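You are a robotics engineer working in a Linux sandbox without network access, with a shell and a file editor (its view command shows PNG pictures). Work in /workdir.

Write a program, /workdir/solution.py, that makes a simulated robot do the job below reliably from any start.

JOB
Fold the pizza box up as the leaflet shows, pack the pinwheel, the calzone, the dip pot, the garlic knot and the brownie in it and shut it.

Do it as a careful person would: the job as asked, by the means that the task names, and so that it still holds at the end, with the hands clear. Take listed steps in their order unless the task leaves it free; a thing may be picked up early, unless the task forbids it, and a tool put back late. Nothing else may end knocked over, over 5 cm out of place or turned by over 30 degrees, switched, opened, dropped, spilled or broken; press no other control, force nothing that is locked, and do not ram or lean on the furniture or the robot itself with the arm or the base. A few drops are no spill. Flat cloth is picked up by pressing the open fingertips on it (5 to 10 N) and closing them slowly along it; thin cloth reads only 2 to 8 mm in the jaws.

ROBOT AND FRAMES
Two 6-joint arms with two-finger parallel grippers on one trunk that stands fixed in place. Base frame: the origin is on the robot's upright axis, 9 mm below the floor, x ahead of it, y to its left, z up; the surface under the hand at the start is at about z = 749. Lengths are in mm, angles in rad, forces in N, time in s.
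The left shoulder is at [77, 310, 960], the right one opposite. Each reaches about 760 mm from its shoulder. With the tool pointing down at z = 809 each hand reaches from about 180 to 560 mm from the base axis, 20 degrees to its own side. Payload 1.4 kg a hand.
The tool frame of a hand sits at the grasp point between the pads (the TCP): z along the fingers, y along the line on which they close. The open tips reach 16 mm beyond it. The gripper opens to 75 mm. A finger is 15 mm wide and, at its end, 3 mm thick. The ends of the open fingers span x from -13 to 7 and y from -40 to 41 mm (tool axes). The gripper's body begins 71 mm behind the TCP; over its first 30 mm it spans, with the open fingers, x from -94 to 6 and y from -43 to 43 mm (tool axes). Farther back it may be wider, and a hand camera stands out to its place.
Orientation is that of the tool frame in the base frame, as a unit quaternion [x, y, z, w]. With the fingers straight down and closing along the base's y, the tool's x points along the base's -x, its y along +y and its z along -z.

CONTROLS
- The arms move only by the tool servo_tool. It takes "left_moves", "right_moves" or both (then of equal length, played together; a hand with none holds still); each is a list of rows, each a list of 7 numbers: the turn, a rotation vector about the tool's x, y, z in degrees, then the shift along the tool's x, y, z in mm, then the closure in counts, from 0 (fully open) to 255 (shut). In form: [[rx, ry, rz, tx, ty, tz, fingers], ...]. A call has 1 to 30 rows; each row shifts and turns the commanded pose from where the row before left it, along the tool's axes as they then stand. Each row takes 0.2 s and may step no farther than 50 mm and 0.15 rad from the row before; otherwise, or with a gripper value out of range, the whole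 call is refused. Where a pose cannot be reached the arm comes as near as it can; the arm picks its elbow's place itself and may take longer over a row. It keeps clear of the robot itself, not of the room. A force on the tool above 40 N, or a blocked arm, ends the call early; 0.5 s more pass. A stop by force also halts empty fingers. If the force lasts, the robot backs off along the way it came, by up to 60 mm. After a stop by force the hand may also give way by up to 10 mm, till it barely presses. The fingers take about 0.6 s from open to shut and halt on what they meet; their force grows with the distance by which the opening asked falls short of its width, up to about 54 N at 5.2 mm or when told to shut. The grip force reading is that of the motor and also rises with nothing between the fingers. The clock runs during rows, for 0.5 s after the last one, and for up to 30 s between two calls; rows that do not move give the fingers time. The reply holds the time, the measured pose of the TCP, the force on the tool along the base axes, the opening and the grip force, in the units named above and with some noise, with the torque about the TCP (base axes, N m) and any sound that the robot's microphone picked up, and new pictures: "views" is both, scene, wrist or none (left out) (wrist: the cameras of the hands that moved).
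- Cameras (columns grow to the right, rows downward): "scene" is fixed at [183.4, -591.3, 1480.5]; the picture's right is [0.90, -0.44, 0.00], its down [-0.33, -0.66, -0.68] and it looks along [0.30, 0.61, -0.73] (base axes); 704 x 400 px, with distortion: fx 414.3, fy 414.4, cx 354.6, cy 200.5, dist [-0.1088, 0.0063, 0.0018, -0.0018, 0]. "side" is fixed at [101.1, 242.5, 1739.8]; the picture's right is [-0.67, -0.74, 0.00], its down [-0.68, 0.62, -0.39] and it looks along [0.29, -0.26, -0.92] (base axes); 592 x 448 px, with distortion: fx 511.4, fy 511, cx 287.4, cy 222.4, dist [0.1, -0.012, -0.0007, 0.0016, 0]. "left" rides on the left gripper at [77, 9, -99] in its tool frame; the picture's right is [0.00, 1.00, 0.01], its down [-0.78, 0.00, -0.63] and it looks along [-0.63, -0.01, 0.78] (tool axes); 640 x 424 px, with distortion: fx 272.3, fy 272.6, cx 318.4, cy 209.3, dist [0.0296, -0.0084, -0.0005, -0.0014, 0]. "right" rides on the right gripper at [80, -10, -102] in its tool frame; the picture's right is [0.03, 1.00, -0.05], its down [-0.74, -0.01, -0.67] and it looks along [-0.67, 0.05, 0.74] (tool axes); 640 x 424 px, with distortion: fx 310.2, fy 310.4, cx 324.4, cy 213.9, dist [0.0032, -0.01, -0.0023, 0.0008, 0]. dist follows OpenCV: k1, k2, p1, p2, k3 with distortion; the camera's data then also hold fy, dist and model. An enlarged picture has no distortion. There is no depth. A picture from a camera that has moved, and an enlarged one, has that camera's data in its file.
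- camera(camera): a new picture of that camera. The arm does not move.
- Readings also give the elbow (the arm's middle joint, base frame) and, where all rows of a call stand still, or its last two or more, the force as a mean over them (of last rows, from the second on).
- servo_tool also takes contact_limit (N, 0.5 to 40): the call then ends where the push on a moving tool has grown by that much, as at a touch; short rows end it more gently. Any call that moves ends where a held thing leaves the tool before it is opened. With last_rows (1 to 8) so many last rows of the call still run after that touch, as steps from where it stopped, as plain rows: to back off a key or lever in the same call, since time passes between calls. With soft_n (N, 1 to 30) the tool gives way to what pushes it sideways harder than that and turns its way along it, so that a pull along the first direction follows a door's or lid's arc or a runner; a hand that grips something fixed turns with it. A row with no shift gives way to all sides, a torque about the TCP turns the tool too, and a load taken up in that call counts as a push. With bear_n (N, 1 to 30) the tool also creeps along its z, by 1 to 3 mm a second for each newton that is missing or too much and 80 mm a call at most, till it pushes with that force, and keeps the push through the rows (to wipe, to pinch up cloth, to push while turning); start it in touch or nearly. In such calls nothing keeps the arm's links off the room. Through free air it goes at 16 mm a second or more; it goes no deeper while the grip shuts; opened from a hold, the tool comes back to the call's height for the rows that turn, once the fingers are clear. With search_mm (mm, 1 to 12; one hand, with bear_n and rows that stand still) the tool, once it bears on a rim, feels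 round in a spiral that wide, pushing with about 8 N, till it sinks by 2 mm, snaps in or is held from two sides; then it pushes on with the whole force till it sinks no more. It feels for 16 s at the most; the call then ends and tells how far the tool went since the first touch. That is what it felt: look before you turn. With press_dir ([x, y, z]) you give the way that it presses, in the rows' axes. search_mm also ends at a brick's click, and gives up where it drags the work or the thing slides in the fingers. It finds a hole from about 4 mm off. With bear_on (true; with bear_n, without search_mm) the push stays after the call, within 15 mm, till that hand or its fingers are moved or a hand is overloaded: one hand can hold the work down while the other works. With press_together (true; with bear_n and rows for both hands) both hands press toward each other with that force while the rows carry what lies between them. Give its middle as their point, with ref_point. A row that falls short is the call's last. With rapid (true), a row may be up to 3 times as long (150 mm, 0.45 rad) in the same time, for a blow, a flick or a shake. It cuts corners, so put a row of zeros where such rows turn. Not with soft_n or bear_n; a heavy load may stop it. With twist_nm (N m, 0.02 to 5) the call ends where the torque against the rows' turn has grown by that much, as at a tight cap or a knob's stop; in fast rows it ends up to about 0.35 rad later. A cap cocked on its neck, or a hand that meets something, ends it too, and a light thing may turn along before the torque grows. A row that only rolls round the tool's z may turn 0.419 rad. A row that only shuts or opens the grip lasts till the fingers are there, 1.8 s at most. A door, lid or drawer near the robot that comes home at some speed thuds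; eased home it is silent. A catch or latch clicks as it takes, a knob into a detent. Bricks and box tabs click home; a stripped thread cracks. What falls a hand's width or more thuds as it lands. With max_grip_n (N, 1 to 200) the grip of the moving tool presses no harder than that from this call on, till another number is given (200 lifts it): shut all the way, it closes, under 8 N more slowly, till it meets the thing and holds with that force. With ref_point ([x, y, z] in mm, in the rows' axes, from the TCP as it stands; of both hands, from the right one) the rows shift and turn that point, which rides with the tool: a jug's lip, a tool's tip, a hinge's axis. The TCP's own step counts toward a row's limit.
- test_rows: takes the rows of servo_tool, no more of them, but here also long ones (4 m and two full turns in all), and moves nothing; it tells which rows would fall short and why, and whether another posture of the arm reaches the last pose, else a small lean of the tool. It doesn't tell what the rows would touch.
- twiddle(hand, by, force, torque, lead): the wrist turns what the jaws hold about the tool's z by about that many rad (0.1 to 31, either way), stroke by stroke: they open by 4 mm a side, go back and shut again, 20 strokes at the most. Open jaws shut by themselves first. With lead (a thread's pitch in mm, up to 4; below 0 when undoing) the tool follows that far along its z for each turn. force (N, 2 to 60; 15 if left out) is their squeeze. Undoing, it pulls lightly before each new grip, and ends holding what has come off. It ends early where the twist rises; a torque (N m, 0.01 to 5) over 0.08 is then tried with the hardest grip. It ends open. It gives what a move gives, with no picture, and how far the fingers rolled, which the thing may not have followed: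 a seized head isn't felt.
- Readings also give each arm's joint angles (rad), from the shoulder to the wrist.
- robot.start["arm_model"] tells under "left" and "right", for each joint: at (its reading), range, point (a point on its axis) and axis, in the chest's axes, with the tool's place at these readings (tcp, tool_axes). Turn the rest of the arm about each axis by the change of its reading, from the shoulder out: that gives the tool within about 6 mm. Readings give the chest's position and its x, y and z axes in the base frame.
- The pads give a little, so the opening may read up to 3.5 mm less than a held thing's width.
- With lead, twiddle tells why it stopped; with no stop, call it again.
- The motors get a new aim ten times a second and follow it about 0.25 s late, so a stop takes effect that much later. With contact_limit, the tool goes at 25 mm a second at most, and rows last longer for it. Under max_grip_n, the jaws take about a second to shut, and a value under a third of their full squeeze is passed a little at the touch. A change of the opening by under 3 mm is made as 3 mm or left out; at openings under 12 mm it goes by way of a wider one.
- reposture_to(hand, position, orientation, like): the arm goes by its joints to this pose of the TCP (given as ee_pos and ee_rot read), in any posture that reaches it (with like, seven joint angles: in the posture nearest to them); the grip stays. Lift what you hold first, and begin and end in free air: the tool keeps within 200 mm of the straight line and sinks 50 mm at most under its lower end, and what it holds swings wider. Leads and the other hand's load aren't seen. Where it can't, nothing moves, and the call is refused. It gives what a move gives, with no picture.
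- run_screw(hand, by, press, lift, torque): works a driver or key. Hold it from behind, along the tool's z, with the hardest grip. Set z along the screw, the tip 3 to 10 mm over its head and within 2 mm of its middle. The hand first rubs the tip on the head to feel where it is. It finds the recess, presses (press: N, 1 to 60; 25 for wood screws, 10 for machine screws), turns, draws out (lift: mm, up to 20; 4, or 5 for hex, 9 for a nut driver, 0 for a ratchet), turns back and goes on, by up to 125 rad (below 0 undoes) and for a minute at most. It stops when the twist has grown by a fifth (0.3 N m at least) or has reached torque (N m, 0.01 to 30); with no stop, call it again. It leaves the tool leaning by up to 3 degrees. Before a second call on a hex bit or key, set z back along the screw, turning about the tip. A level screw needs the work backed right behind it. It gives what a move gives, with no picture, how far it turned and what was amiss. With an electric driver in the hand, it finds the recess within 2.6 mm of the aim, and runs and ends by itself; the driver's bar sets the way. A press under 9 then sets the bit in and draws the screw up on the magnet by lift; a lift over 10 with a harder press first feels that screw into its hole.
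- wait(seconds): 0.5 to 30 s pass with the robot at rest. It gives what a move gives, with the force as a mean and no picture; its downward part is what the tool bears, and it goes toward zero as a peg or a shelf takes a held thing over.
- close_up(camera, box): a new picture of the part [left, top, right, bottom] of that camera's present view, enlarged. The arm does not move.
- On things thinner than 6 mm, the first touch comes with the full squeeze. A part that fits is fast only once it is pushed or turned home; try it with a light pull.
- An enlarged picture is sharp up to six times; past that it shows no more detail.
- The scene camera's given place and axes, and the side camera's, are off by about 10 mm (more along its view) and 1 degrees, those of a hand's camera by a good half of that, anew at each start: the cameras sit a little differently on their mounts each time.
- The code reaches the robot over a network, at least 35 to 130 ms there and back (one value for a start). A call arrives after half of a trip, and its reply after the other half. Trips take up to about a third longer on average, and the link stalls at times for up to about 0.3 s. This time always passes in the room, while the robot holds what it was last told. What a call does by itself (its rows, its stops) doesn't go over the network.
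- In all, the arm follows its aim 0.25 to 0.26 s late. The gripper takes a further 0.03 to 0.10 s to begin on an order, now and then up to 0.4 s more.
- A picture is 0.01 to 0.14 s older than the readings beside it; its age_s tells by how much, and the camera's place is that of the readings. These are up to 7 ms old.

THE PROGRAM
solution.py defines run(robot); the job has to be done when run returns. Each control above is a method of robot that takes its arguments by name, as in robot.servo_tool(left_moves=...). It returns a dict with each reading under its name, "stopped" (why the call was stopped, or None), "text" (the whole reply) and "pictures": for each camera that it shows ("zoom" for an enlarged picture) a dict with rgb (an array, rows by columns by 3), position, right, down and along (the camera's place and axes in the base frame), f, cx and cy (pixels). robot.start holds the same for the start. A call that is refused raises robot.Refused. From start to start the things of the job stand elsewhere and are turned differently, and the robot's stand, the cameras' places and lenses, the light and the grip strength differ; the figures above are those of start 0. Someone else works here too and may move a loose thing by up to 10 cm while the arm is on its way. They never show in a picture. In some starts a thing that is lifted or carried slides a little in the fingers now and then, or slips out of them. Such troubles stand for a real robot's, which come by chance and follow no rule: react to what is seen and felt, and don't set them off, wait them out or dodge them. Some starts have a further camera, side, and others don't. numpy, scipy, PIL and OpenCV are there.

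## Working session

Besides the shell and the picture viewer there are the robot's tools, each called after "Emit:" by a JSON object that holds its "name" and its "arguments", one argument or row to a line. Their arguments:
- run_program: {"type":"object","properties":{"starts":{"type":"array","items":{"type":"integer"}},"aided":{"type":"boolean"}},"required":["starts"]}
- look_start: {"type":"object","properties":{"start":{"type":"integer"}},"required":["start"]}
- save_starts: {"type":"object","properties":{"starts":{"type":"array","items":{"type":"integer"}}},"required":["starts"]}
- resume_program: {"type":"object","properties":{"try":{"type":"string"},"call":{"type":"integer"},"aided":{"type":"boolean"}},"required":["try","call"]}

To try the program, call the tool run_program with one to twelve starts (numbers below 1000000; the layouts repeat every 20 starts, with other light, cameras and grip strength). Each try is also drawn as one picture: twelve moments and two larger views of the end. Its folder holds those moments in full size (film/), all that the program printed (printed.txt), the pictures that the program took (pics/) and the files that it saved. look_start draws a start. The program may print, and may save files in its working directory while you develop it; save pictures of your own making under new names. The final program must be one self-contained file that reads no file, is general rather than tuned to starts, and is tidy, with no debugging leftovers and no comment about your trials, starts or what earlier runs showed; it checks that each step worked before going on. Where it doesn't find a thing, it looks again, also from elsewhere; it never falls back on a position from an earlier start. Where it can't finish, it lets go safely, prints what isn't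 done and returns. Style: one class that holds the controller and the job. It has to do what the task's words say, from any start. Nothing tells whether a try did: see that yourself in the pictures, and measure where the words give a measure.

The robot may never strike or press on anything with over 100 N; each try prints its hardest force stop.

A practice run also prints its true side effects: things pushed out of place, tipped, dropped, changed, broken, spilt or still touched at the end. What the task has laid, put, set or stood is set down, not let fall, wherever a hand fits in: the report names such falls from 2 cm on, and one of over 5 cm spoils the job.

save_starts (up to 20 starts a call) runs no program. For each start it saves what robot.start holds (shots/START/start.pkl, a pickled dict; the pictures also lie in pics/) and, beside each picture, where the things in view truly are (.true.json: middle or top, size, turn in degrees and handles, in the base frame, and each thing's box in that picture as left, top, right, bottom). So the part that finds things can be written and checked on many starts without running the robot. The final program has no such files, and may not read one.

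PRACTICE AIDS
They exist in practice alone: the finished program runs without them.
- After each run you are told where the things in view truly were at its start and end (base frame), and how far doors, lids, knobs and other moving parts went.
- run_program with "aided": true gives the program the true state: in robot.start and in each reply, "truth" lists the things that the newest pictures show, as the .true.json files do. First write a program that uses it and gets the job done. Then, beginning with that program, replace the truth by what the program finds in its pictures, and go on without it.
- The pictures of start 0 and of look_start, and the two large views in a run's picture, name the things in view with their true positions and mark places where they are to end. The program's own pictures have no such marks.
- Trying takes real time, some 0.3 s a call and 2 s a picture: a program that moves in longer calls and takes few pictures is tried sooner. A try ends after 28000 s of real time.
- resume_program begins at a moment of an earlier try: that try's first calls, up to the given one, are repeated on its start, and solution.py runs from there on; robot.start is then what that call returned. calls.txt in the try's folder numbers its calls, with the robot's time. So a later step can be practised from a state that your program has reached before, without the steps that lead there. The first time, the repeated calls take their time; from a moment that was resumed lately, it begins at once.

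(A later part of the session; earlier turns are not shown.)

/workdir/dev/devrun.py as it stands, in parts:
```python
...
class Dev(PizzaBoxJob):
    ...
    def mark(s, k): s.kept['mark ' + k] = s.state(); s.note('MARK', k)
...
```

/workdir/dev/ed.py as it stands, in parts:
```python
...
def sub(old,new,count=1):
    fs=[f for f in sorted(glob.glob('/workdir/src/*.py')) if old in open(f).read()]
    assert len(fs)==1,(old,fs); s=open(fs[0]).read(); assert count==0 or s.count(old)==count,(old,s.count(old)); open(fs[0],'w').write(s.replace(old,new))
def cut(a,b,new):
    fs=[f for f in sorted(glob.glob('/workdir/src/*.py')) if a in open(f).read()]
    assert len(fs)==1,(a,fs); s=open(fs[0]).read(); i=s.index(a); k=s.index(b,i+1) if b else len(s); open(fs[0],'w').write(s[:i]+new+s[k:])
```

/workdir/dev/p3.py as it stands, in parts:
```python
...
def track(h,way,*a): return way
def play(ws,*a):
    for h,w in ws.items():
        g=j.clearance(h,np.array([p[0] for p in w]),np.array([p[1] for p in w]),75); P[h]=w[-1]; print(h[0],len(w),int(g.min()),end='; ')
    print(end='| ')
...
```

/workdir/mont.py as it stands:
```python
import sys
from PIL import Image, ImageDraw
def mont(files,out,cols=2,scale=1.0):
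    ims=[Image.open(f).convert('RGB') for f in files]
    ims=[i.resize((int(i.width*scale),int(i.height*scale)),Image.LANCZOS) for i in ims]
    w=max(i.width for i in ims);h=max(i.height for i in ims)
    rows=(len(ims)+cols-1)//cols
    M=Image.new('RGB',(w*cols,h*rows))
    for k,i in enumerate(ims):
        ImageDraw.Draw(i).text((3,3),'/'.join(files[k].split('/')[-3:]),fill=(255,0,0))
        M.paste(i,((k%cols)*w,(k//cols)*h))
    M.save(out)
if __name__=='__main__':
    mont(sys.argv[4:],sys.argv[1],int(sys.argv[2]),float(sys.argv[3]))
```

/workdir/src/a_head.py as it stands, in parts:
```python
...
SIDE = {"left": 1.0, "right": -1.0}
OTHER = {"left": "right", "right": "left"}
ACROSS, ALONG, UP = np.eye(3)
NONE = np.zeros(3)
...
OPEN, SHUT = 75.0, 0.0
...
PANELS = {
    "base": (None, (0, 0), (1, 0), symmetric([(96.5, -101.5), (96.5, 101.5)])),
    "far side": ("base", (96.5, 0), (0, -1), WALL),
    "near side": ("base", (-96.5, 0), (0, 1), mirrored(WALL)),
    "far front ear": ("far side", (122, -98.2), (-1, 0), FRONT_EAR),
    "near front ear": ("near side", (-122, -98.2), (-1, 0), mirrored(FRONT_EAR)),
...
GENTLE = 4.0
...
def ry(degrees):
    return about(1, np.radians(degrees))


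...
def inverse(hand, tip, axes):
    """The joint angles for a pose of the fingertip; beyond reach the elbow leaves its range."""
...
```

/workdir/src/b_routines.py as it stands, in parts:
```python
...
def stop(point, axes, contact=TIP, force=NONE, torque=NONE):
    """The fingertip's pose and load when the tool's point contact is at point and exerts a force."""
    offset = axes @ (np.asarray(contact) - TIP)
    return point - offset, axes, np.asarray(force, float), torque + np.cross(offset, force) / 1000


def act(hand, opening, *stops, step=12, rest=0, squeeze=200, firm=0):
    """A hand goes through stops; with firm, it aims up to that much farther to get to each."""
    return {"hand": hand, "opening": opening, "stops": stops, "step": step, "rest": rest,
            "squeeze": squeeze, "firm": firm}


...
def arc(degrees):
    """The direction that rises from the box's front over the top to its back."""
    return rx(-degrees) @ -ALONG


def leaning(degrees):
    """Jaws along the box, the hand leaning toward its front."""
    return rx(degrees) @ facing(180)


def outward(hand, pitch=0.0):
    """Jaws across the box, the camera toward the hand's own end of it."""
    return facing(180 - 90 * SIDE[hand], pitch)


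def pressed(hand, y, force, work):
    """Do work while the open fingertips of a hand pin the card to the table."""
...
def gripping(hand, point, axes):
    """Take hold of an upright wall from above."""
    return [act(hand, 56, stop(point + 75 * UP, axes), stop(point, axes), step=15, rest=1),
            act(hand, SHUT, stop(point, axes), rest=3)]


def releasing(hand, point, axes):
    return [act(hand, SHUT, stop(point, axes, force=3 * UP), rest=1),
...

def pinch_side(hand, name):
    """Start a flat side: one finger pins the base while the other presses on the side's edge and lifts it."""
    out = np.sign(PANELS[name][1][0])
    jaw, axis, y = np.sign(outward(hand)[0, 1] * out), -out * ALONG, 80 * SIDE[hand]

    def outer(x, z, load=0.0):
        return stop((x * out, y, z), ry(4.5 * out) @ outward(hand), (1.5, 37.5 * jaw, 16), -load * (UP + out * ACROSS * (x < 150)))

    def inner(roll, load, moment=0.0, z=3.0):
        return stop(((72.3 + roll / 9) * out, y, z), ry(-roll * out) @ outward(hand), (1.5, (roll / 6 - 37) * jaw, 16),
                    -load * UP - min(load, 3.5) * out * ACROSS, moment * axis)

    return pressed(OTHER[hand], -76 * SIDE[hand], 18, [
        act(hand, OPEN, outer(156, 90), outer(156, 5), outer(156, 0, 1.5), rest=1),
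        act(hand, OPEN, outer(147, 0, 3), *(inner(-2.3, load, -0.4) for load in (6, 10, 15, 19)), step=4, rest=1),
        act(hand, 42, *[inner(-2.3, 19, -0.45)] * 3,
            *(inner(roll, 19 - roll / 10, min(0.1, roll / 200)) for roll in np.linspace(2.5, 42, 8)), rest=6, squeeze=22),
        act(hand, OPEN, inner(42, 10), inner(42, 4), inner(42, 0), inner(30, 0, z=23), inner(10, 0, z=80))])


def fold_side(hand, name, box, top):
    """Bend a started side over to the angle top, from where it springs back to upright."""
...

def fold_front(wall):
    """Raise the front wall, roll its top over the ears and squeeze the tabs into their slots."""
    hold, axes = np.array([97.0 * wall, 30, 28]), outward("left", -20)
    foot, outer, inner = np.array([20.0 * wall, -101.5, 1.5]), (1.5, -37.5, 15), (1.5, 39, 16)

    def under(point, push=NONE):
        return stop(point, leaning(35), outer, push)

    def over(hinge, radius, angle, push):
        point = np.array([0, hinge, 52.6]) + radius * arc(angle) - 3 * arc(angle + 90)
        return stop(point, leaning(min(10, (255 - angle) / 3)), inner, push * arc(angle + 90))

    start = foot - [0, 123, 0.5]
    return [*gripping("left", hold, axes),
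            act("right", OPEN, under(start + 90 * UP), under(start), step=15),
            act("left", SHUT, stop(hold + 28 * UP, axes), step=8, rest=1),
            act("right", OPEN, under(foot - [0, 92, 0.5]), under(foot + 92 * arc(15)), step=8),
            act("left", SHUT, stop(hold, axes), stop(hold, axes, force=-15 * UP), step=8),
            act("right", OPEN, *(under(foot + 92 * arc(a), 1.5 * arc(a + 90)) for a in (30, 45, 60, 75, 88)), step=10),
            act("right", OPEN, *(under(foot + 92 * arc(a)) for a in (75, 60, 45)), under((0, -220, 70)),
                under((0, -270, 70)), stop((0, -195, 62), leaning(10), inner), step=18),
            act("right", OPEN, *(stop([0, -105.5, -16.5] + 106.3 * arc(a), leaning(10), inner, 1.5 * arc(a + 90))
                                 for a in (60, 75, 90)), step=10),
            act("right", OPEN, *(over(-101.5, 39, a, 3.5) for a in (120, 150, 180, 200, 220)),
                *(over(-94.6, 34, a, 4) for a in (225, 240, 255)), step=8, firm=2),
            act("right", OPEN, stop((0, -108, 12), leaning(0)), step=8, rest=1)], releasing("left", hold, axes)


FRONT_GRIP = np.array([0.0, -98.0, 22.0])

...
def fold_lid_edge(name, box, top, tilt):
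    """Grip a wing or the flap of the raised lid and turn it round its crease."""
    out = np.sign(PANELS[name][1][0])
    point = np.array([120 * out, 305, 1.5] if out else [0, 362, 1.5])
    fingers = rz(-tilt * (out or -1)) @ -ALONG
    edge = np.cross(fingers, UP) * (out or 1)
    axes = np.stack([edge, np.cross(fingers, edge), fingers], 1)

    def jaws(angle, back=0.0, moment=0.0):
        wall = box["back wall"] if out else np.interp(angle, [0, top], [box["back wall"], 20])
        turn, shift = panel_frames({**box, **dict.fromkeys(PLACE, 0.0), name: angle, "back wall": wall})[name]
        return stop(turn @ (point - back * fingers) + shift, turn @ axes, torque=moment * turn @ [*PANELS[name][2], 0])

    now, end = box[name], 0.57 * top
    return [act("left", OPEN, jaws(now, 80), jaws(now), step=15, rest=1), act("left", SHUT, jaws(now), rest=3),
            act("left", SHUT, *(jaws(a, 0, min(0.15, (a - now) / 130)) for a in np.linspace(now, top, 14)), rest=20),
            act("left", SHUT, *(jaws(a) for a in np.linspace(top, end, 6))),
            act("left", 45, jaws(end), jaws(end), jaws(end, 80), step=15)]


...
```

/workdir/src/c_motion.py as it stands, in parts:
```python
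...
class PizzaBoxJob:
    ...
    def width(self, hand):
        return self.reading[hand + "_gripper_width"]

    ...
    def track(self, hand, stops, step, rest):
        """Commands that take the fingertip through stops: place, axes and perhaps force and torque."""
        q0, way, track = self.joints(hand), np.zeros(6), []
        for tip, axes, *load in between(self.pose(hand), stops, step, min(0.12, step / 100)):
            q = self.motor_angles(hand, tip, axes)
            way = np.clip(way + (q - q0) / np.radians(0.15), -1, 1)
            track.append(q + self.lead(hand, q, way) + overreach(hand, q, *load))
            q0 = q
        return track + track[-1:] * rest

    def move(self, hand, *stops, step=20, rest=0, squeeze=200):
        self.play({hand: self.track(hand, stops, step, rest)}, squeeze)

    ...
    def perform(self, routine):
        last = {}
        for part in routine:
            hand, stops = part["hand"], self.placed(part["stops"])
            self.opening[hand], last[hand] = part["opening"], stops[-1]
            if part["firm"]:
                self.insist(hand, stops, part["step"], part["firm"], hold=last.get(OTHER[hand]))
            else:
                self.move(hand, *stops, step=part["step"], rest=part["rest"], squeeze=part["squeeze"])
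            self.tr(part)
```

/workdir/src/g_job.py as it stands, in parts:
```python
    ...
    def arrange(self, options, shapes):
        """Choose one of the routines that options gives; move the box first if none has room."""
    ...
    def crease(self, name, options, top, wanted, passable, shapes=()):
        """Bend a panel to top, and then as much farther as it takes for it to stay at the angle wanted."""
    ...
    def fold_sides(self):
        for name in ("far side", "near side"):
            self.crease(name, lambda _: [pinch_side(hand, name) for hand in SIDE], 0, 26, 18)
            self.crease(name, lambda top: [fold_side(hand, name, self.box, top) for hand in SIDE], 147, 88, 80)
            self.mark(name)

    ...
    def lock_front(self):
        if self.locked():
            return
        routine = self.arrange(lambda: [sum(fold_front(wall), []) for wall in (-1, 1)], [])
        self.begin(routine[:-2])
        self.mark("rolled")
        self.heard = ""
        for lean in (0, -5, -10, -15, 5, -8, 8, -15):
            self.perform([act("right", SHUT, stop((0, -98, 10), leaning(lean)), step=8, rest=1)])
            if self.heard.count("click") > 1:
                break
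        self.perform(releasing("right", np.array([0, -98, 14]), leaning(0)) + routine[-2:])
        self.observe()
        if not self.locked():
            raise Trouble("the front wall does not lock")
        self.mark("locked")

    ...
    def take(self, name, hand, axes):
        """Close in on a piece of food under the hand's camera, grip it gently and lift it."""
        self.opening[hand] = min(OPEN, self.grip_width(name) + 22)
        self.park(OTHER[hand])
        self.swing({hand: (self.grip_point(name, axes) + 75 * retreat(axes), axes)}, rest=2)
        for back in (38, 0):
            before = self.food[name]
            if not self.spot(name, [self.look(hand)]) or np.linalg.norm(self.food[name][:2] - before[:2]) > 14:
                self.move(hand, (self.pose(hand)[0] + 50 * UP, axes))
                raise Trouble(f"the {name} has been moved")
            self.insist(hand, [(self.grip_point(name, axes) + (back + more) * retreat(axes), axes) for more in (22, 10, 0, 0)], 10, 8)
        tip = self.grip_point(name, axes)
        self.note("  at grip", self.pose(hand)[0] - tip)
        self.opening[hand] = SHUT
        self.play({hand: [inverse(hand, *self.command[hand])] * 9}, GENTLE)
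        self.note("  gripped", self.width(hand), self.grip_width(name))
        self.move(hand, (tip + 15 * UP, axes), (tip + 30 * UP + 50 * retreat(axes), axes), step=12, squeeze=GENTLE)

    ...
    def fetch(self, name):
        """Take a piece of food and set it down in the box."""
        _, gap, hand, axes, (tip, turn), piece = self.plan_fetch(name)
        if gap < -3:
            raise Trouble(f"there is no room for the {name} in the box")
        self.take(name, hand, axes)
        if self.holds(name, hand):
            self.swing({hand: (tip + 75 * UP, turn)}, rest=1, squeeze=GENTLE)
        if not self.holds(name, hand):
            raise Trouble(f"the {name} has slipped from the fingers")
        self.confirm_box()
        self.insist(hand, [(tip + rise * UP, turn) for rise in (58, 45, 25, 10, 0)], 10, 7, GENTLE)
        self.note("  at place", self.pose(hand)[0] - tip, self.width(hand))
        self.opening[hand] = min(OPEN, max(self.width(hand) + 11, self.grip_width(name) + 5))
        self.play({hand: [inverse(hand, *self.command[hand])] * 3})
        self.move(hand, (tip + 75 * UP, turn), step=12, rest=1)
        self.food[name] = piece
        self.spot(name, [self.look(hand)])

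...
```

```bash
cd /workdir && cat build.py dev/devrun.py dev/x7.py dev/x8.py dev/x9.py dev/lib.py dev/prim.py last.sh dev/ed.py; ls runs | tail -40
```

```text
"""build.py EXP [RUN MARK]: dev build.  build.py final: the final program."""
import sys,glob,pickle,base64,zlib,re
src=''.join(open(f).read() for f in sorted(glob.glob('/workdir/src/*.py')))
if sys.argv[1]=='final':
    src=''.join(l for l in src.splitlines(True) if not re.match(r'\s*self\.(note|keep|mark|tr|shot)\(',l))
else:
    st=''
    if len(sys.argv)>2:
        d=sorted(glob.glob(f'/workdir/runs/{sys.argv[2]}*'))[0]; k=pickle.load(open(d+'/kept.pkl','rb'))['mark '+sys.argv[3]]
        print('resume',d.split('/')[-1],'call',k['n']); st=base64.b64encode(zlib.compress(pickle.dumps(k))).decode()
    src+=f'\nSTATE={st!r}\n'+open('/workdir/dev/devrun.py').read()+open('/workdir/dev/prim.py').read()+open(f'/workdir/dev/{sys.argv[1]}.py').read()
compile(src,'solution.py','exec'); open('/workdir/solution.py','w').write(src)


LIMIT = 6
import pickle, time, base64, zlib, traceback, copy
np.set_printoptions(precision=1, suppress=True, linewidth=220)
TRUE = {'left side':'near side','right side':'far side','left front ear':'near front ear','right front ear':'far front ear','left back ear':'near back ear','right back ear':'far back ear','front wall':'front wall','wall top':'wall top','inner wall':'inner wall','back wall':'back wall','lid':'lid','left lid wing':'near wing','right lid wing':'far wing','lid flap':'flap'}
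def strip(o):
    if isinstance(o, dict): return {k: (np.zeros(v.shape[:2]+(0,), np.uint8) if k == 'rgb' else strip(v)) for k, v in o.items()}
    if isinstance(o, (list, tuple)): return type(o)(strip(v) for v in o)
    return copy.deepcopy(o)
def fmt(v):
    if isinstance(v, (float, np.floating)): return '%.2f' % v if abs(v) < 10 else '%.1f' % v
    if isinstance(v, dict): return '{' + ', '.join(f'{k}: {fmt(x)}' for k, x in v.items()) + '}'
    if isinstance(v, (list, tuple)): return '[' + ', '.join(fmt(x) for x in v) + ']'
    return str(v)
class Tap:
    def __init__(s, robot):
        s.r = robot; s.start = robot.start; s.Refused = robot.Refused; s.n = 0; s.log = []; s.truth = {}; s.job = None; s.said = {}
    def __getattr__(s, name):
        f = getattr(s.r, name)
        def g(**k):
            r = f(**k); s.n += 1
            if name == 'test_rows': return r
            for t in r.get('truth') or []: s.truth[t['name']] = {**t, 'n': s.n}
            s.log.append({**strip(r), 'n': s.n, 'call': name, 'state': s.job.state() if r.get('pictures') else None, 'cmd': dict(s.job.command)})
            extra = [l for l in r['text'].split('\n') if name == 'servo_tool' and not l.startswith(('clock', 'left_', 'right_', 'chest', 'left joints', 'right joints', 'stops so far'))]
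            if r.get('stopped') or extra: s.job.note('!!', str(r.get('stopped') or extra)[:110])
            return r
        return g
class Dev(PizzaBoxJob):
    def __init__(s, robot):
        t = Tap(robot); t.job = s; s.kept = {}; s.out = open('notes.txt', 'w')
        super().__init__(t)
        if STATE:
            st = pickle.loads(zlib.decompress(base64.b64decode(STATE))); t.n = st.pop('n'); s.__dict__.update(st)
    def state(s): return {**strip({k: v for k, v in s.__dict__.items() if k not in ('robot', 'kept', 'out')}), 'n': s.robot.n}
    def note(s, *a):
        print(f'[{s.robot.n} {s.reading["clock"]:.0f}s]', *map(fmt, a), file=s.out, flush=True)
        if a[0] in ('TROUBLE', 'AGAIN'):
            s.robot.troubles = s.robot.__dict__.get('troubles', 0) + 1
            if s.robot.troubles > LIMIT: raise RuntimeError('too many troubles')
    def keep(s, k, v): s.kept[k] = strip(v)
    def mark(s, k): s.kept['mark ' + k] = s.state(); s.note('MARK', k)
    def tr(s, tag='', pic=False):
        if pic: s.shot()
        if isinstance(tag, dict):
            h = tag['hand']; p, r = s.pose(h); e = s.local(p) - tag['stops'][-1][0]
            tag = '%s %s e%s r%s w%.1f g%.0f' % (h[0].upper(), np.int32(np.round(s.local(p))), np.int32(np.round(e)), np.int32(np.round(np.degrees(turn_of(s.along(np.eye(3)).T @ r @ tag['stops'][-1][1].T)))), s.width(h), s.reading[h + '_gripper_force'])
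            tag = re.sub(r'\[ +', '[', re.sub(' +', ' ', tag))
        T = s.robot.truth; n = s.robot.n; o = []
        if 'pizza box' in T:
            b = T['pizza box']; short = lambda k: ''.join(w[0] for w in k.split()) if k not in ('front wall', 'lid', 'flap') else k.split()[0]
            now = {short(v): T['pizza box ' + k]['now'] for k, v in TRUE.items() if 'pizza box ' + k in T and T['pizza box ' + k]['n'] == n}
            if b['n'] == n: now.update(X=b['centre'][0], Y=b['centre'][1], YAW=b['yaw'], TILT=b.get('tilt', 0))
                if abs(v - s.robot.said.get(k, 0)) > 1.01: s.robot.said[k] = v; o.append('%s=%.0f' % (k, v))
        s.note(tag, '|', *o)
    def track_box(s, views):
        truebox(s, False, len(views))
        if len(views) > 3: s.tr('seen')
    def true_food(s, k):
        t = s.robot.truth[k]; c = np.array(t['centre']) + s.off[:3]
        return np.array([c[0], c[1], t['foot_top_z'][0] + s.off[2], t['yaw'], t['size'][1] / np.ptp(FOOD[k][:, 1])])
    def spot(s, name, views):
        old = s.food[name]; s.food[name] = s.true_food(name); s.note('  spot', s.food[name][:3] - old[:3], s.robot.truth[name].get('tilt')); return True
    def search_food(s, views):
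        s.food = {k: s.true_food(k) for k in FOOD}; s.note('food', {k[:3]: np.int32(s.local(v[:3])) for k, v in s.food.items()})
    def shot(s, p=(0, 0, 20), w=420, cams=('scene', 'side')):
        for c in cams:
            v = s.fixed[c]; P = s.at(*p); (u, vv), _ = project(v, P); r = v['f'] * w / 2 / np.linalg.norm(P - v['position']); H, W = v['rgb'].shape[:2]
            s.robot.close_up(camera=c, box=[int(max(0, u - r)), int(max(0, vv - r * .7)), int(min(W, u + r)), int(min(H, vv + r * .7))])
def run(robot):
    j = Dev(robot)
    t0 = time.time()
    try: experiment(j)
    except Exception: j.note('\n'.join([l for l in traceback.format_exc().split('\n') if '^^' not in l and not l.startswith('  File')][-3:]))
    j.note('real', time.time() - t0, 'cpu', time.process_time())
    pickle.dump(j.robot.log, open('log.pkl', 'wb')); pickle.dump(j.kept, open('kept.pkl', 'wb'))
def experiment(j):
    if not STATE: j.calibrate(); truebox(j); j.survey_table(); j.mark("cal")
    j.fold_sides(); j.fold_ears(); j.lock_front(); j.fold_lid(); j.pack(); j.shut()
def experiment(j):
    j.food={}; j.pack(); j.shut()
def experiment(j):
    hand='right'; out=1
    jaw, axis, y = np.sign(outward(hand)[0, 1] * out), -out * ALONG, 80 * SIDE[hand]
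    def outer(x, z, load=0.0):
        return stop((x * out, y, z), ry(4.5 * out) @ outward(hand), (1.5, 37.5 * jaw, 16), -load * (UP + out * ACROSS * (x < 150)))
    def inner(roll, load, moment=0.0, z=3.0):
        return stop(((72.3 + roll / 9) * out, y, z), ry(-roll * out) @ outward(hand), (1.5, (roll / 6 - 37) * jaw, 16), -load * UP - min(load, 3.5) * out * ACROSS, moment * axis)
    r=pinch_side(hand,'far side'); j.approach(r); j.perform(r[:3])
    def tips():
        p,R=j.pose(hand); w=j.width(hand)/2
        j.note('    out',j.local(p+R@[0,w*jaw,1])[::2],'in',j.local(p+R@[0,-w*jaw,1])[::2],np.int32(j.reading['right_contact_force']),j.robot.truth['pizza box right side']['now'])
    tips(); j.robot.close_up(camera=hand,box=[170,120,470,300])
    for sq in (8,8,12,12):
        j.perform([act(hand,42,inner(-2.3,19,-.45),rest=3,squeeze=sq)]); tips()
    j.robot.close_up(camera=hand,box=[170,120,470,300])
    for roll,m in ((-2.3,-.2),(-1,0),(2,0),(5,.02),(8,.04),(11,.05),(14,.07),(18,.09),(22,.1),(27,.1),(33,.1)):
        j.perform([act(hand,42,inner(roll,19,m),squeeze=12)]); tips()
        if roll in (2,8): j.robot.close_up(camera=hand,box=[170,120,470,300])
        if j.width(hand)<45: break
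import glob,pickle,json,os,sys
exec(''.join(open(f).read() for f in sorted(glob.glob('/workdir/src/*.py'))))
np.set_printoptions(precision=2,suppress=True,linewidth=200)
PizzaBoxJob.note=lambda s,*a:print(*a)
PizzaBoxJob.keep=PizzaBoxJob.mark=PizzaBoxJob.tr=lambda s,*a,**k:None
class Fake:
    def __init__(s,st): s.start=st
def from_start(n): return PizzaBoxJob(Fake(pickle.load(open(f'/workdir/shots/{n}/start.pkl','rb'))))
def true_start(n):
    return {t['name']:t for f in glob.glob(f'/workdir/shots/{n}/pics/*.true.json') for t in json.load(open(f))['things']}
def rundir(run): return sorted(glob.glob(f'/workdir/runs/{run}*'))[0]
def kept(run): return pickle.load(open(rundir(run)+'/kept.pkl','rb'))
def from_state(st):
    import copy
    j=PizzaBoxJob.__new__(PizzaBoxJob); j.__dict__.update(copy.deepcopy(st)); return j
def load(run):
    d=rundir(run); log=pickle.load(open(d+'/log.pkl','rb'))
    fs=[f for f in sorted(glob.glob(d+'/pics/*.png'),key=lambda f:int(os.path.basename(f).split('_')[0])) if '/000_' not in f][::-1]
    for e in log[::-1]:
        for k,p in (e.get('pictures') or {}).items():
            f=next(f for f in fs if f.endswith(k+'.png')); fs.remove(f)
            p['rgb']=cv2.imread(f)[:,:,::-1].copy(); p['file']=f
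    return log
D=np.radians
def views_of(run,first=0,last=10**9):
    out=[]
    for e in load(run):
        if e.get('pictures') and first<=e['n']<=last:
            j=from_state(e['state']); k,p=next(iter(e['pictures'].items()))
            name=k if k!='zoom' else min(j.fixed,key=lambda c:np.linalg.norm(j.fixed[c]['position']-p['position']))
            class R:
                def camera(s,camera): return {'pictures':{camera:p}}
            j.robot=R(); out.append({**j.look(name),'n':e['n'],'truth':e.get('truth'),'job':j,'zoom':k=='zoom'})
    return out
D=np.radians
FOODS=('pinwheel','calzone','dip pot','garlic knot','brownie')
def from_truth(T,box,n):
    box=dict(box); got=[]
    for k,v in TRUE.items():
        t=T.get('pizza box '+k)
        if t: box[v]=t['now']
        if t and t['n']>=n: got.append((v,t['pivot']))
    b=T['pizza box']; free=[k for k in ('back wall','lid','near side','far side','front wall','wall top') if k not in dict(got)]
    def res(x):
        F=panel_frames({**box,**dict(zip([*PLACE,*free],x))}); w=1 if b['n']>=n else .01
        return np.concatenate([F[v][0]@[*PANELS[v][1],1.5]+F[v][1]-p for v,p in got]+[w*(x[:3]+[0,0,1.5]-b['centre']),[w*(x[3]-b['yaw'])],.02*(x[4:]-[box[k] for k in free])])
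    box.update(zip([*PLACE,*free],least_squares(res,[*b['centre'],b['yaw'],*[box[k] for k in free]],loss='soft_l1').x)); return box
def truebox(j,look=True,k=4):
    if look: j.look(list(j.fixed)[-1])
    t=from_truth(j.robot.truth,j.box,j.robot.n-k+1)
    if not hasattr(j,'off'): j.off=np.array([j.box[k]-t[k] for k in PLACE]); j.note('off',j.off); j.z0=j.box['z']
    j.box.update(t); j.box.update(zip(PLACE,j.off+[t[k] for k in PLACE]),z=j.z0)
#!/bin/bash
# last.sh [run]: notes of a run (default newest)
d=$(ls -d /workdir/runs/$1/ 2>/dev/null | grep start || ls -d /workdir/runs/$1*/ | sort | tail -1); echo $d; cat $d/notes.txt | python3 -c "
import sys,re
o=''
for l in sys.stdin:
    m=re.search(r'insist \[(.*)\]',l)
    if m: o+=' '+','.join(m[1].split()) if ${I:-0} else ''
    else: print(re.sub(r' \d+s\]',']',l.rstrip()).replace(' w75.0 g0','').replace('r[0 0 0] ','')[:${W:-150}],o); o=''
"
import glob
def sub(old,new,count=1):
    fs=[f for f in sorted(glob.glob('/workdir/src/*.py')) if old in open(f).read()]
    assert len(fs)==1,(old,fs); s=open(fs[0]).read(); assert count==0 or s.count(old)==count,(old,s.count(old)); open(fs[0],'w').write(s.replace(old,new))
def cut(a,b,new):
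    fs=[f for f in sorted(glob.glob('/workdir/src/*.py')) if a in open(f).read()]
    assert len(fs)==1,(a,fs); s=open(fs[0]).read(); i=s.index(a); k=s.index(b,i+1) if b else len(s); open(fs[0],'w').write(s[:i]+new+s[k:])
040_start7
041_start7
042_start7
043_start7
044_start10
044_start12
044_start9
045_start12
045_start17
046_start17
047_start17
048_start17
049_start17
050_start17
051_start17
052_start17
053_start17
054_start1
054_start10
054_start15
054_start2
054_start5
054_start8
055_start0
055_start1
055_start2
056_start1
056_start10
056_start12
056_start15
056_start16
056_start2
056_start3
056_start8
057_start1
057_start10
057_start12
057_start16
057_start3
058_start3
```

```bash
cd /workdir && ls runs/054_start1 old; grep -n -A22 "def pinch_side" runs/054_start1/*.py 2>/dev/null | head -40; W=130 ./last.sh 058_start3 | tail -42
```

```text
old:
dev_v1
src_v1

runs/054_start1:
calls.txt
film
film.png
kept.pkl
log.pkl
notes.txt
pics
printed.txt
solution.py
445:def pinch_side(hand, out):
446-    """Start a flat side: one finger pins the base while the other presses on the side's edge and lifts it."""
447-    jaw, axis = np.sign(outward(hand)[0, 1] * out), -out * ALONG
448-    beside, anchor = np.array([157.3 * out, 80 * SIDE[hand], 0]), np.array([79.3 * out, 80 * SIDE[hand], 3])
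449-
450-    def outer(z, load=0.0):
451-        return stop(beside + z * UP, ry(4 * out) @ outward(hand), (1.5, 37.5 * jaw, 16), -load * UP)
452-
453-    def inner(roll, load, moment=0.0, half=33.5, z=0.0):
454-        return stop(anchor + z * UP, ry(-roll * out) @ outward(hand), (1.5, -half * jaw, 16),
455-                    -load * (UP + 0.15 * out * ACROSS), moment * axis)
456-
457-    return [act(hand, OPEN, outer(90), outer(5), outer(0, 1), rest=1),
458-            act(hand, OPEN, *(inner(-2.3, load, -0.375, 37.5) for load in (5, 9, 15, 21)), step=3, rest=1),
459-            act(hand, SHUT, inner(-2.3, 21, -0.45, 37.5), step=3, rest=3, squeeze=20),
460-            act(hand, SHUT, *(inner(roll, 21, min(0.1, roll / 200)) for roll in np.linspace(2.5, 25, 6)), squeeze=20),
461-            act(hand, OPEN, inner(25, 12), inner(25, 4), inner(25, 0), inner(12, 0, z=35))]
462-
463-
464-def fold_side(hand, name, box, top):
465-    """Bend a side over to the angle top, from where it springs back to upright."""
466-    out, now = np.sign(PANELS[name][1][0]), box[name]
467-    hinge, aside = np.array([96.5 * out, 55 * SIDE[hand], 1.5]), 9 * out * ACROSS
/workdir/runs/058_start3/
[101] L [-1 78 6] e[-1 6 -1] r[1 0 0] w74.9 g0 | X=312 Y=-59 YAW=7 
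[103] R [116 -84 5] e[-2 -4 1] w74.9 g0 | 
[105] R [113 -84 4] e[3 -4 2] r[0 -1 0] w74.6 g0 | 
[105]     out [150.1   2.4] in [75.5  4.1] [ 7  2 16] 0.00 
[108] R [114 -85 5] e[4 -5 2] r[-1 0 -1] w70.7 g11 | 
[108]     out [149.    2.7] in [78.4  5. ] [-1 -5 20] 0.00 
[110] R [111 -85 4] e[2 -5 1] r[0 -1 0] w70.7 g10 | 
[110]     out [146.7   1.7] in [76.1  3.6] [10  2 16] 0.90 
[112] R [114 -85 5] e[4 -5 2] r[-1 -1 -1] w70.7 g11 | 
[112]     out [149.    2.8] in [78.4  4.9] [ 0 -4 20] 0.10 
[114] R [112 -85 3] e[2 -5 1] r[-1 0 0] w70.7 g11 | 
[114]     out [146.8   1. ] in [76.2  3.6] [ 9  1 16] 0.30 
[117] R [113 -84 4] e[3 -4 1] r[0 0 -1] w70.7 g11 | 
[117]     out [148.    1.8] in [77.4  4.1] [ 4  0 13] 0.30 
[119] R [113 -84 5] e[3 -4 2] r[0 -1 0] w70.7 g10 | fs=3 
[119]     out [148.1   4.2] in [77.4  4.7] [ 8  2 16] 2.60 
[121] R [112 -85 7] e[3 -5 1] r[0 -1 0] w70.5 g10 | fs=7 
[121]     out [147.7   7.2] in [77.3  4. ] [ 7  2 16] 6.70 
[124] R [111 -85 8] e[2 -5 1] r[0 -1 0] w70.2 g8 | fs=11 
[124]     out [146.2  10.7] in [76.3  3.9] [ 8  1 16] 11.1 
[126] R [110 -85 10] e[2 -5 1] r[0 -1 0] w67.9 g0 | fs=0 
[126]     out [143.7  14. ] in [76.6  3.9] [ 8  1 16] 0.00 
[129] R [102 -85 10] e[-6 -5 -1] r[-1 1 -1] w48.6 g0 | 
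[129]     out [125.6  12.9] in [77.8  4.3] [ 6  1 17] 0.00 
[131] R [97 -85 9] e[-10 -5 -3] r[0 2 0] w41.6 g0 | 
[131]     out [117.8  12.6] in [77.1  4.1] [ 4  2 16] 0.00 
[131] real 47.3 cpu 0.91 
```

```bash
cd /workdir && for r in 054_start1 054_start5 054_start8; do W=100 ./last.sh $r | grep -A9 -m1 "first far side"; done; for r in 057_start3 057_start16; do W=100 ./last.sh $r | grep -A9 -m1 "first far side"; done; ls runs/058_start3/pics | tail; python3 mont.py /tmp/m.png 2 0.8 $(ls runs/058_start3/pics/*zoom.png | tail -4)
```

```text
[99] first far side 0.00 147 
[99] margins [-34.3, 13.5] 
[106] L [0 66 8] e[0 4 1] w74.6 g0 | X=339 Y=-169 YAW=5 
[108] R [119 -84 4] e[-1 -4 1] r[0 0 -1] | 
[110] R [118 -84 3] e[1 -4 0] r[0 0 -1] | 
[112] R [118 -83 4] e[1 -3 1] r[0 0 -1] w60.5 g17 | 
[114] R [111 -82 15] e[2 -2 -3] r[1 0 0] w42.8 g0 | fs=6 
[116] R [123 -77 52] e[12 3 6] r[0 -3 0] | 
[118] R [127 -55 57] e[8 -5 -2] r[-1 -2 0] | 
[120] R [100 -52 33] e[9 -2 -10] r[0 -2 0] w75.0 g1 | fs=36 X=337 
[97] first far side 0.00 147 
[97] margins [8.05, 11.3] 
[104] L [-6 63 5] e[-6 1 -1] r[0 1 -1] w74.8 g0 | X=319 Y=-13 YAW=2 
[106] R [119 -82 4] e[-1 -2 1] w74.8 g0 | 
[108] R [118 -80 3] e[1 0 0] w74.8 g0 | 
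[110] R [117 -80 3] e[0 0 1] w62.9 g15 | 
[112] R [114 -79 17] e[5 1 -1] r[1 0 1] w56.2 g7 | fs=32 
[114] R [120 -77 49] e[8 3 3] r[1 -2 0] w75.1 g0 | fs=11 
[116] R [126 -51 58] e[7 -1 -2] r[-1 -2 0] w75.1 g0 | 
[118] R [95 -52 39] e[4 -1 -5] w75.1 g0 | fs=46 
[101] first far side 0.00 147 
[101] margins [-34.7, 13.5] 
[108] L [-2 66 5] e[-2 4 -2] r[1 0 0] w74.9 g0 | X=290 Y=-203 YAW=-6 
[110] R [117 -82 4] e[-3 -2 1] r[0 1 0] w74.9 g0 | 
[112] R [116 -83 2] e[-1 -3 0] w74.9 g0 | 
[114] R [118 -83 3] e[1 -3 1] r[-1 0 0] w62.3 g6 | 
[116] R [115 -84 17] e[6 -4 -1] r[0 -1 0] w54.6 g7 | fs=32 
[118] R [124 -76 50] e[12 4 4] r[0 -3 0] w74.9 g0 | fs=10 
[120] R [127 -52 57] e[8 -2 -3] r[-1 -2 0] w74.9 g0 | 
[122] R [93 -51 41] e[2 0 -3] r[0 -1 0] w74.9 g1 | fs=48 
[97] first far side 0.00 0 
[97] margins [7.94, 8.59] 
[104] L [-1 78 6] e[-1 6 -1] r[1 0 0] w74.6 g0 | X=312 Y=-59 YAW=7 
[106] R [115 -84 5] e[-4 -4 1] r[0 1 -1] w74.9 g0 | 
[108] R [113 -85 4] e[4 -5 2] r[0 -1 0] w74.6 g0 | 
[110] R [97 -87 22] e[-1 -7 -2] r[-1 0 -1] w42.9 g0 | 
[112] R [119 -76 91] e[11 4 4] r[1 -3 0] w74.9 g0 | 
[114] L [6 69 97] e[6 -3 3] r[-1 -1 0] w74.9 g0 | 
[122] seen | 
[122] AGAIN far side 0.05 0 
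[99] first far side 0.00 0 
[99] margins [4.03, -36.1] 
[99] move [379.9 -36.9 735.4  21.9] by [-33.4 -35.    0.   -2.3] 20.7 [-9.8 42.4] 
[106] L [55 192 5] e[0 2 1] w0.0 g45 | X=371 Y=-33 YAW=22 
[108] R [53 -52 7] e[-2 -2 3] w0.0 g42 | 
[122] seen | X=346 Y=-62 
[122] margins [2.25, 10.1] 
[129] L [-2 77 7] e[-2 5 0] w74.8 g0 | 
[131] R [117 -82 5] e[-1 -2 1] w74.8 g0 | 
[133] R [110 -83 4] e[1 -3 2] r[0 -1 0] w74.6 g0 | 
116_zoom.json
116_zoom.png
127_zoom.json
127_zoom.png
136_zoom.json
136_zoom.png
144_zoom.json
144_zoom.png
149_zoom.json
149_zoom.png
```

View /tmp/m.png

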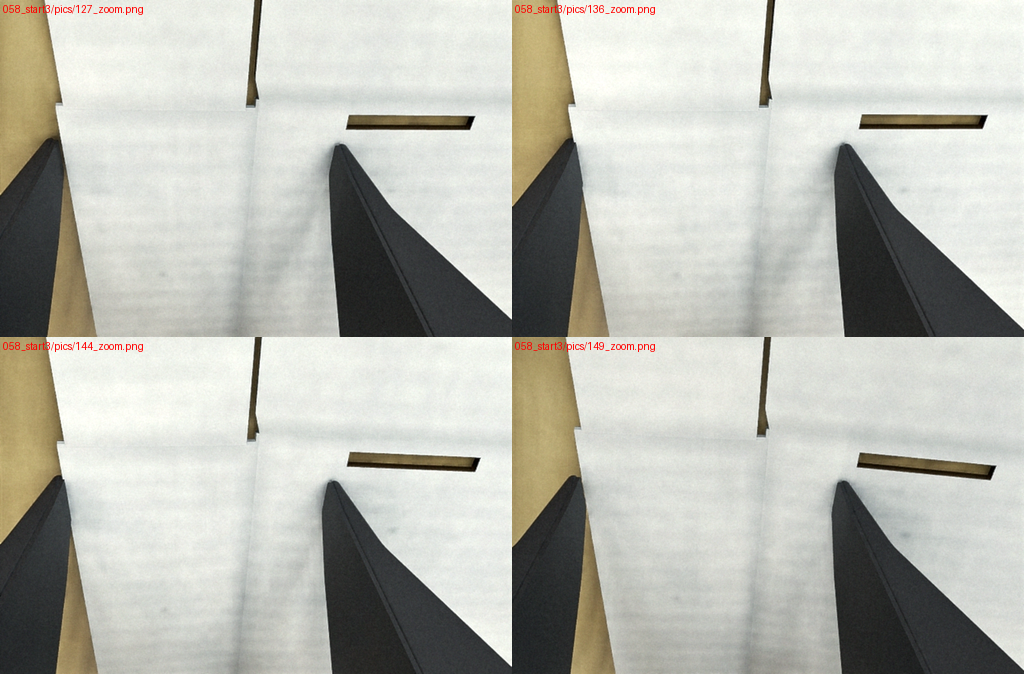

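```bash
cd /workdir && cat > /tmp/e.py <<'EOF'
import sys; sys.path.insert(0,'/workdir/dev')
from ed import *
cut('def pinch_side(hand, name):','def fold_side(','''def pinch_side(hand, name, box):
    """Start a flat side: one finger pins the base while the other presses on the side's edge and lifts it.

    The pad has little hold on an edge that lies on the table, so a first small pinch makes room for a second.
    """
    out = np.sign(PANELS[name][1][0])
    jaw, axis, y = np.sign(outward(hand)[0, 1] * out), -out * ALONG, 80 * SIDE[hand]

    def outer(z, load=0.0):
        return stop((157 * out, y, z), ry(4 * out) @ outward(hand), (1.5, 37.5 * jaw, 16), -load * UP)

    def inner(roll, load, moment=0.0, z=3.0):
        return stop((79.3 * out, y, z), ry(-roll * out) @ outward(hand), (1.5, (-33.5 if roll > 0 else -37.5) * jaw, 16),
                    -load * (UP + 0.15 * out * ACROSS), moment * axis)

    def pinch(top):
        lift = (inner(roll, 20 - roll / 15, min(0.1, roll / 200)) for roll in np.arange(2.5, top + 1, 4.5))
        return [act(hand, OPEN, outer(70), outer(5), outer(0, 1), rest=1),
                act(hand, OPEN, *(inner(-2.3, load, -0.3 - load / 140) for load in (5, 9, 15, 20)), step=3, rest=1),
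                act(hand, SHUT, rest=4, squeeze=20), act(hand, SHUT, *lift, squeeze=20),
                act(hand, OPEN, inner(top, 10), inner(top, 4), inner(top, 0), inner(top / 2, 0, z=45), outer(70))]

    return pressed(OTHER[hand], -76 * SIDE[hand], 18, pinch(25) * int(box[name] < 5) + pinch(43))


''')
cut('def fold_front(wall):','FRONT_GRIP =','''def side_grip(wall):
    """Where and how the left hand holds the far (1) or the near (-1) side."""
    return np.array([97.0 * wall, 30, 28]), outward("left", -20)


def raise_front(wall):
    """Lift the box by a side to get a finger under the front wall, and bend that up."""
    (hold, axes), foot = side_grip(wall), np.array([20.0 * wall, -101.5, 1.5])

    def under(point, push=NONE):
        return stop(foot + point, leaning(35), (1.5, -37.5, 15), push)

    return [*gripping("left", hold, axes),
            act("right", OPEN, under((0, -123, 90)), under((0, -123, -0.5)), step=15),
            act("left", SHUT, stop(hold + 28 * UP, axes), step=8, rest=1),
            act("right", OPEN, under((0, -92, -0.5)), under(92 * arc(15)), step=8),
            act("left", SHUT, stop(hold, axes), stop(hold, axes, force=-15 * UP), step=8),
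            act("right", OPEN, *(under(90 * arc(a), 1.5 * arc(a + 90)) for a in (30, 45, 60, 75, 88, 96)), step=10, rest=8),
            act("right", OPEN, *(under(90 * arc(a)) for a in (75, 60, 45)), under((0, -150, 70)), step=18),
            *releasing("left", hold, axes)]


def roll_front(wall, box):
    """Push the raised front wall upright and roll its top over the ears, so that it ends between the jaws."""
    (hold, axes), back = side_grip(wall), (1.5, 39, 16)

    def behind(angle, push=0.0, away=NONE):
        point = [0, -105.5, -16.5] + 106.3 * arc(angle) + away
        return stop(point, leaning(np.interp(angle, [40, 70], [24, 10])), back, push * arc(angle + 90))

    def over(hinge, radius, angle, push):
        point = np.array([0, hinge, 52.6]) + radius * arc(angle) - 3 * arc(angle + 90)
        return stop(point, leaning(min(10, (255 - angle) / 3)), back, push * arc(angle + 90))

    now = np.clip(box["front wall"], 33, 80)
    return [*gripping("left", hold, axes), act("left", SHUT, stop(hold, axes, force=-15 * UP)),
            act("right", OPEN, behind(now, away=[0, -20, 40]), behind(now, away=[0, -20, 0]),
                *(behind(a, 1.5 * (a > now + 10)) for a in np.linspace(now, 90, 5)), step=10),
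            act("right", OPEN, *(over(-101.5, 39, a, 3.5) for a in (120, 150, 180, 200, 220)),
                *(over(-94.6, 34, a, 4) for a in (225, 240, 255)), step=8, firm=2),
            act("right", OPEN, stop((0, -108, 12), leaning(0)), step=8, rest=1), *releasing("left", hold, axes)]


''')
sub('''            act(hand, SHUT, stop(point, axes), rest=3)]


def releasing''','''            act(hand, SHUT, rest=4)]


def releasing''')
sub('act("left", SHUT, jaws(now), rest=3)','act("left", SHUT, rest=4)')
sub('''        return track + track[-1:] * rest
''','''        return track + (track[-1:] or [inverse(hand, *self.command[hand])]) * rest
''')
sub('''            self.opening[hand], last[hand] = part["opening"], stops[-1]
''','''            self.opening[hand], last[hand] = part["opening"], stops[-1] if stops else last[hand]
''')
sub('self.play({hand: [inverse(hand, *self.command[hand])] * 9}, GENTLE)','self.move(hand, rest=9, squeeze=GENTLE)')
sub('self.play({hand: [inverse(hand, *self.command[hand])] * 3})','self.move(hand, rest=3)')
sub('pinch_side(hand, name) for hand','pinch_side(hand, name, self.box) for hand')
sub('''        routine = self.arrange(lambda: [sum(fold_front(wall), []) for wall in (-1, 1)], [])
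''','''        self.crease("front wall", lambda _: [raise_front(wall) for wall in (-1, 1)], 0, 36, 28)
        self.mark("front up")
        routine = self.arrange(lambda: [roll_front(wall, self.box) for wall in (-1, 1)], [])
''')
s=open('/workdir/dev/devrun.py').read()
s=s.replace("""        if isinstance(tag, dict):
""","""        if isinstance(tag, dict) and not tag['stops']:
            h = tag['hand']; tag = '%s w%.1f g%.0f' % (h[0].upper(), s.width(h), s.reading[h + '_gripper_force'])
        if isinstance(tag, dict):
""")
open('/workdir/dev/devrun.py','w').write(s)
EOF
python3 /tmp/e.py && cat dev/p1.py dev/p2.py dev/p3.py
```

```text
exec(open('/workdir/dev/lib.py').read())
import time
np.set_printoptions(precision=0)
def sim(j):
    o=[]
    def mv(p,*a): o.append('->(%d,%d,%d)'%(p[0],p[1],p[3])); j.box.update(zip(PLACE,p))
    j.slide=j.carry=mv; j.observe=lambda:None; last=[]
    j.note=lambda *a:last.append(a[1]) if a[0]=='margins' else None
    def A(tag,opt,shapes=(),**after):
        o.append(tag)
        try: j.arrange(opt,shapes); o.append('%d:%.0f'%(np.argmax(last[-1]),max(last[-1])))
        except Trouble: o.append('FAIL %.0f'%max(last[-1]))
        j.box.update(after)
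    for n in ("far side","near side"): A(n[0]+"P",lambda:[pinch_side(h,n) for h in SIDE],**{n:26}); A(n[0]+"S",lambda:[fold_side(h,n,j.box,149) for h in SIDE],**{n:87,n[:-4]+'back ear':-15,n[:-4]+'front ear':-15})
    for h,e in (('left','back'),('right','front')):
        for n in (f'far {e} ear',f'near {e} ear'): A(n[0]+e[0],lambda:[fold_ear(n,j.box,153)],**{n:87})
    A('front',lambda:[sum(fold_front(w),[]) for w in (-1,1)],**{'front wall':90,'wall top':80,'inner wall':100})
    A('lid',lambda:[raise_lid(j.box,x) for x in (30,-30)],[{"back wall": angle} for angle in (15, 30, 50, 70, 90)],**{'back wall':37,'lid':14})
    for n,t,w in (('near wing',157,89),('far wing',157,89),('flap',100,58)): A(n,lambda:[held(fold_lid_edge(n,j.box,t,k)) for k in (12,22,32)],**{n:w})
    A('shut',lambda:[shut_lid(j.box)])
    return ' '.join(o)
if __name__=='__main__':
  for run in sys.argv[1:]:
    t=time.time(); print(run,sim(from_state(kept(run)['mark cal'])),'%.0fs'%(time.time()-t))
exec(open('/workdir/dev/lib.py').read())
np.set_printoptions(precision=0)
j=from_state(kept('048')['mark locked']); P=np.array([[x,y,744,a] for x,y,a in ((390,-85,14),(330,-100,0),(330,0,-10),(380,-180,5))])
b={**j.box,'back wall':37,'lid':14}; f=dict.fromkeys(j.box,0.)
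R={**{n+h:fold_side(h,n,f,147) for h in SIDE for n in('far side','near side')},**{n:fold_ear(n,f,153) for n in PANELS if 'ear' in n.split()},**{'front%d'%w:sum(fold_front(w),[]) for w in(-1,1)},'raise':raise_lid(j.box,30),
 **{n+str(k):held(fold_lid_edge(n,b,t,k)) for n,t in(('near wing',157),('far wing',157),('flap',100)) for k in (12,32)},'shut':shut_lid({**b,'flap':58}),'slide':sliding(10)}
for k,r in R.items(): print(k,j.crowding(r,P),j.margins(r,[],P))
r=R['shut']; print([int(j.crowding(r[:k],P[:1])[0]) for k in range(2,len(r))])
exec(open('/workdir/dev/lib.py').read())
import time
j=from_state(kept('050')['mark to shut']); j.food={}
P={h:j.pose(h) for h in SIDE}; j.pose=lambda h:P[h]
def track(h,way,*a): return way
def play(ws,*a):
    for h,w in ws.items():
        g=j.clearance(h,np.array([p[0] for p in w]),np.array([p[1] for p in w]),75); P[h]=w[-1]; print(h[0],len(w),int(g.min()),end='; ')
    print(end='| ')
j.track=track; j.play=play; j.look=lambda *a:None
for k in range(4):
    t=time.time(); j.look_around(folded(j.box)[::12],370); j.approach(shut_lid(j.box)); j.swing({'left':(j.at(47,45,80),facing(150,-28))}); j.park('left'); print('%.1fs'%(time.time()-t))
    if k==1: j.box.update({'lid':45,'back wall':50})
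```

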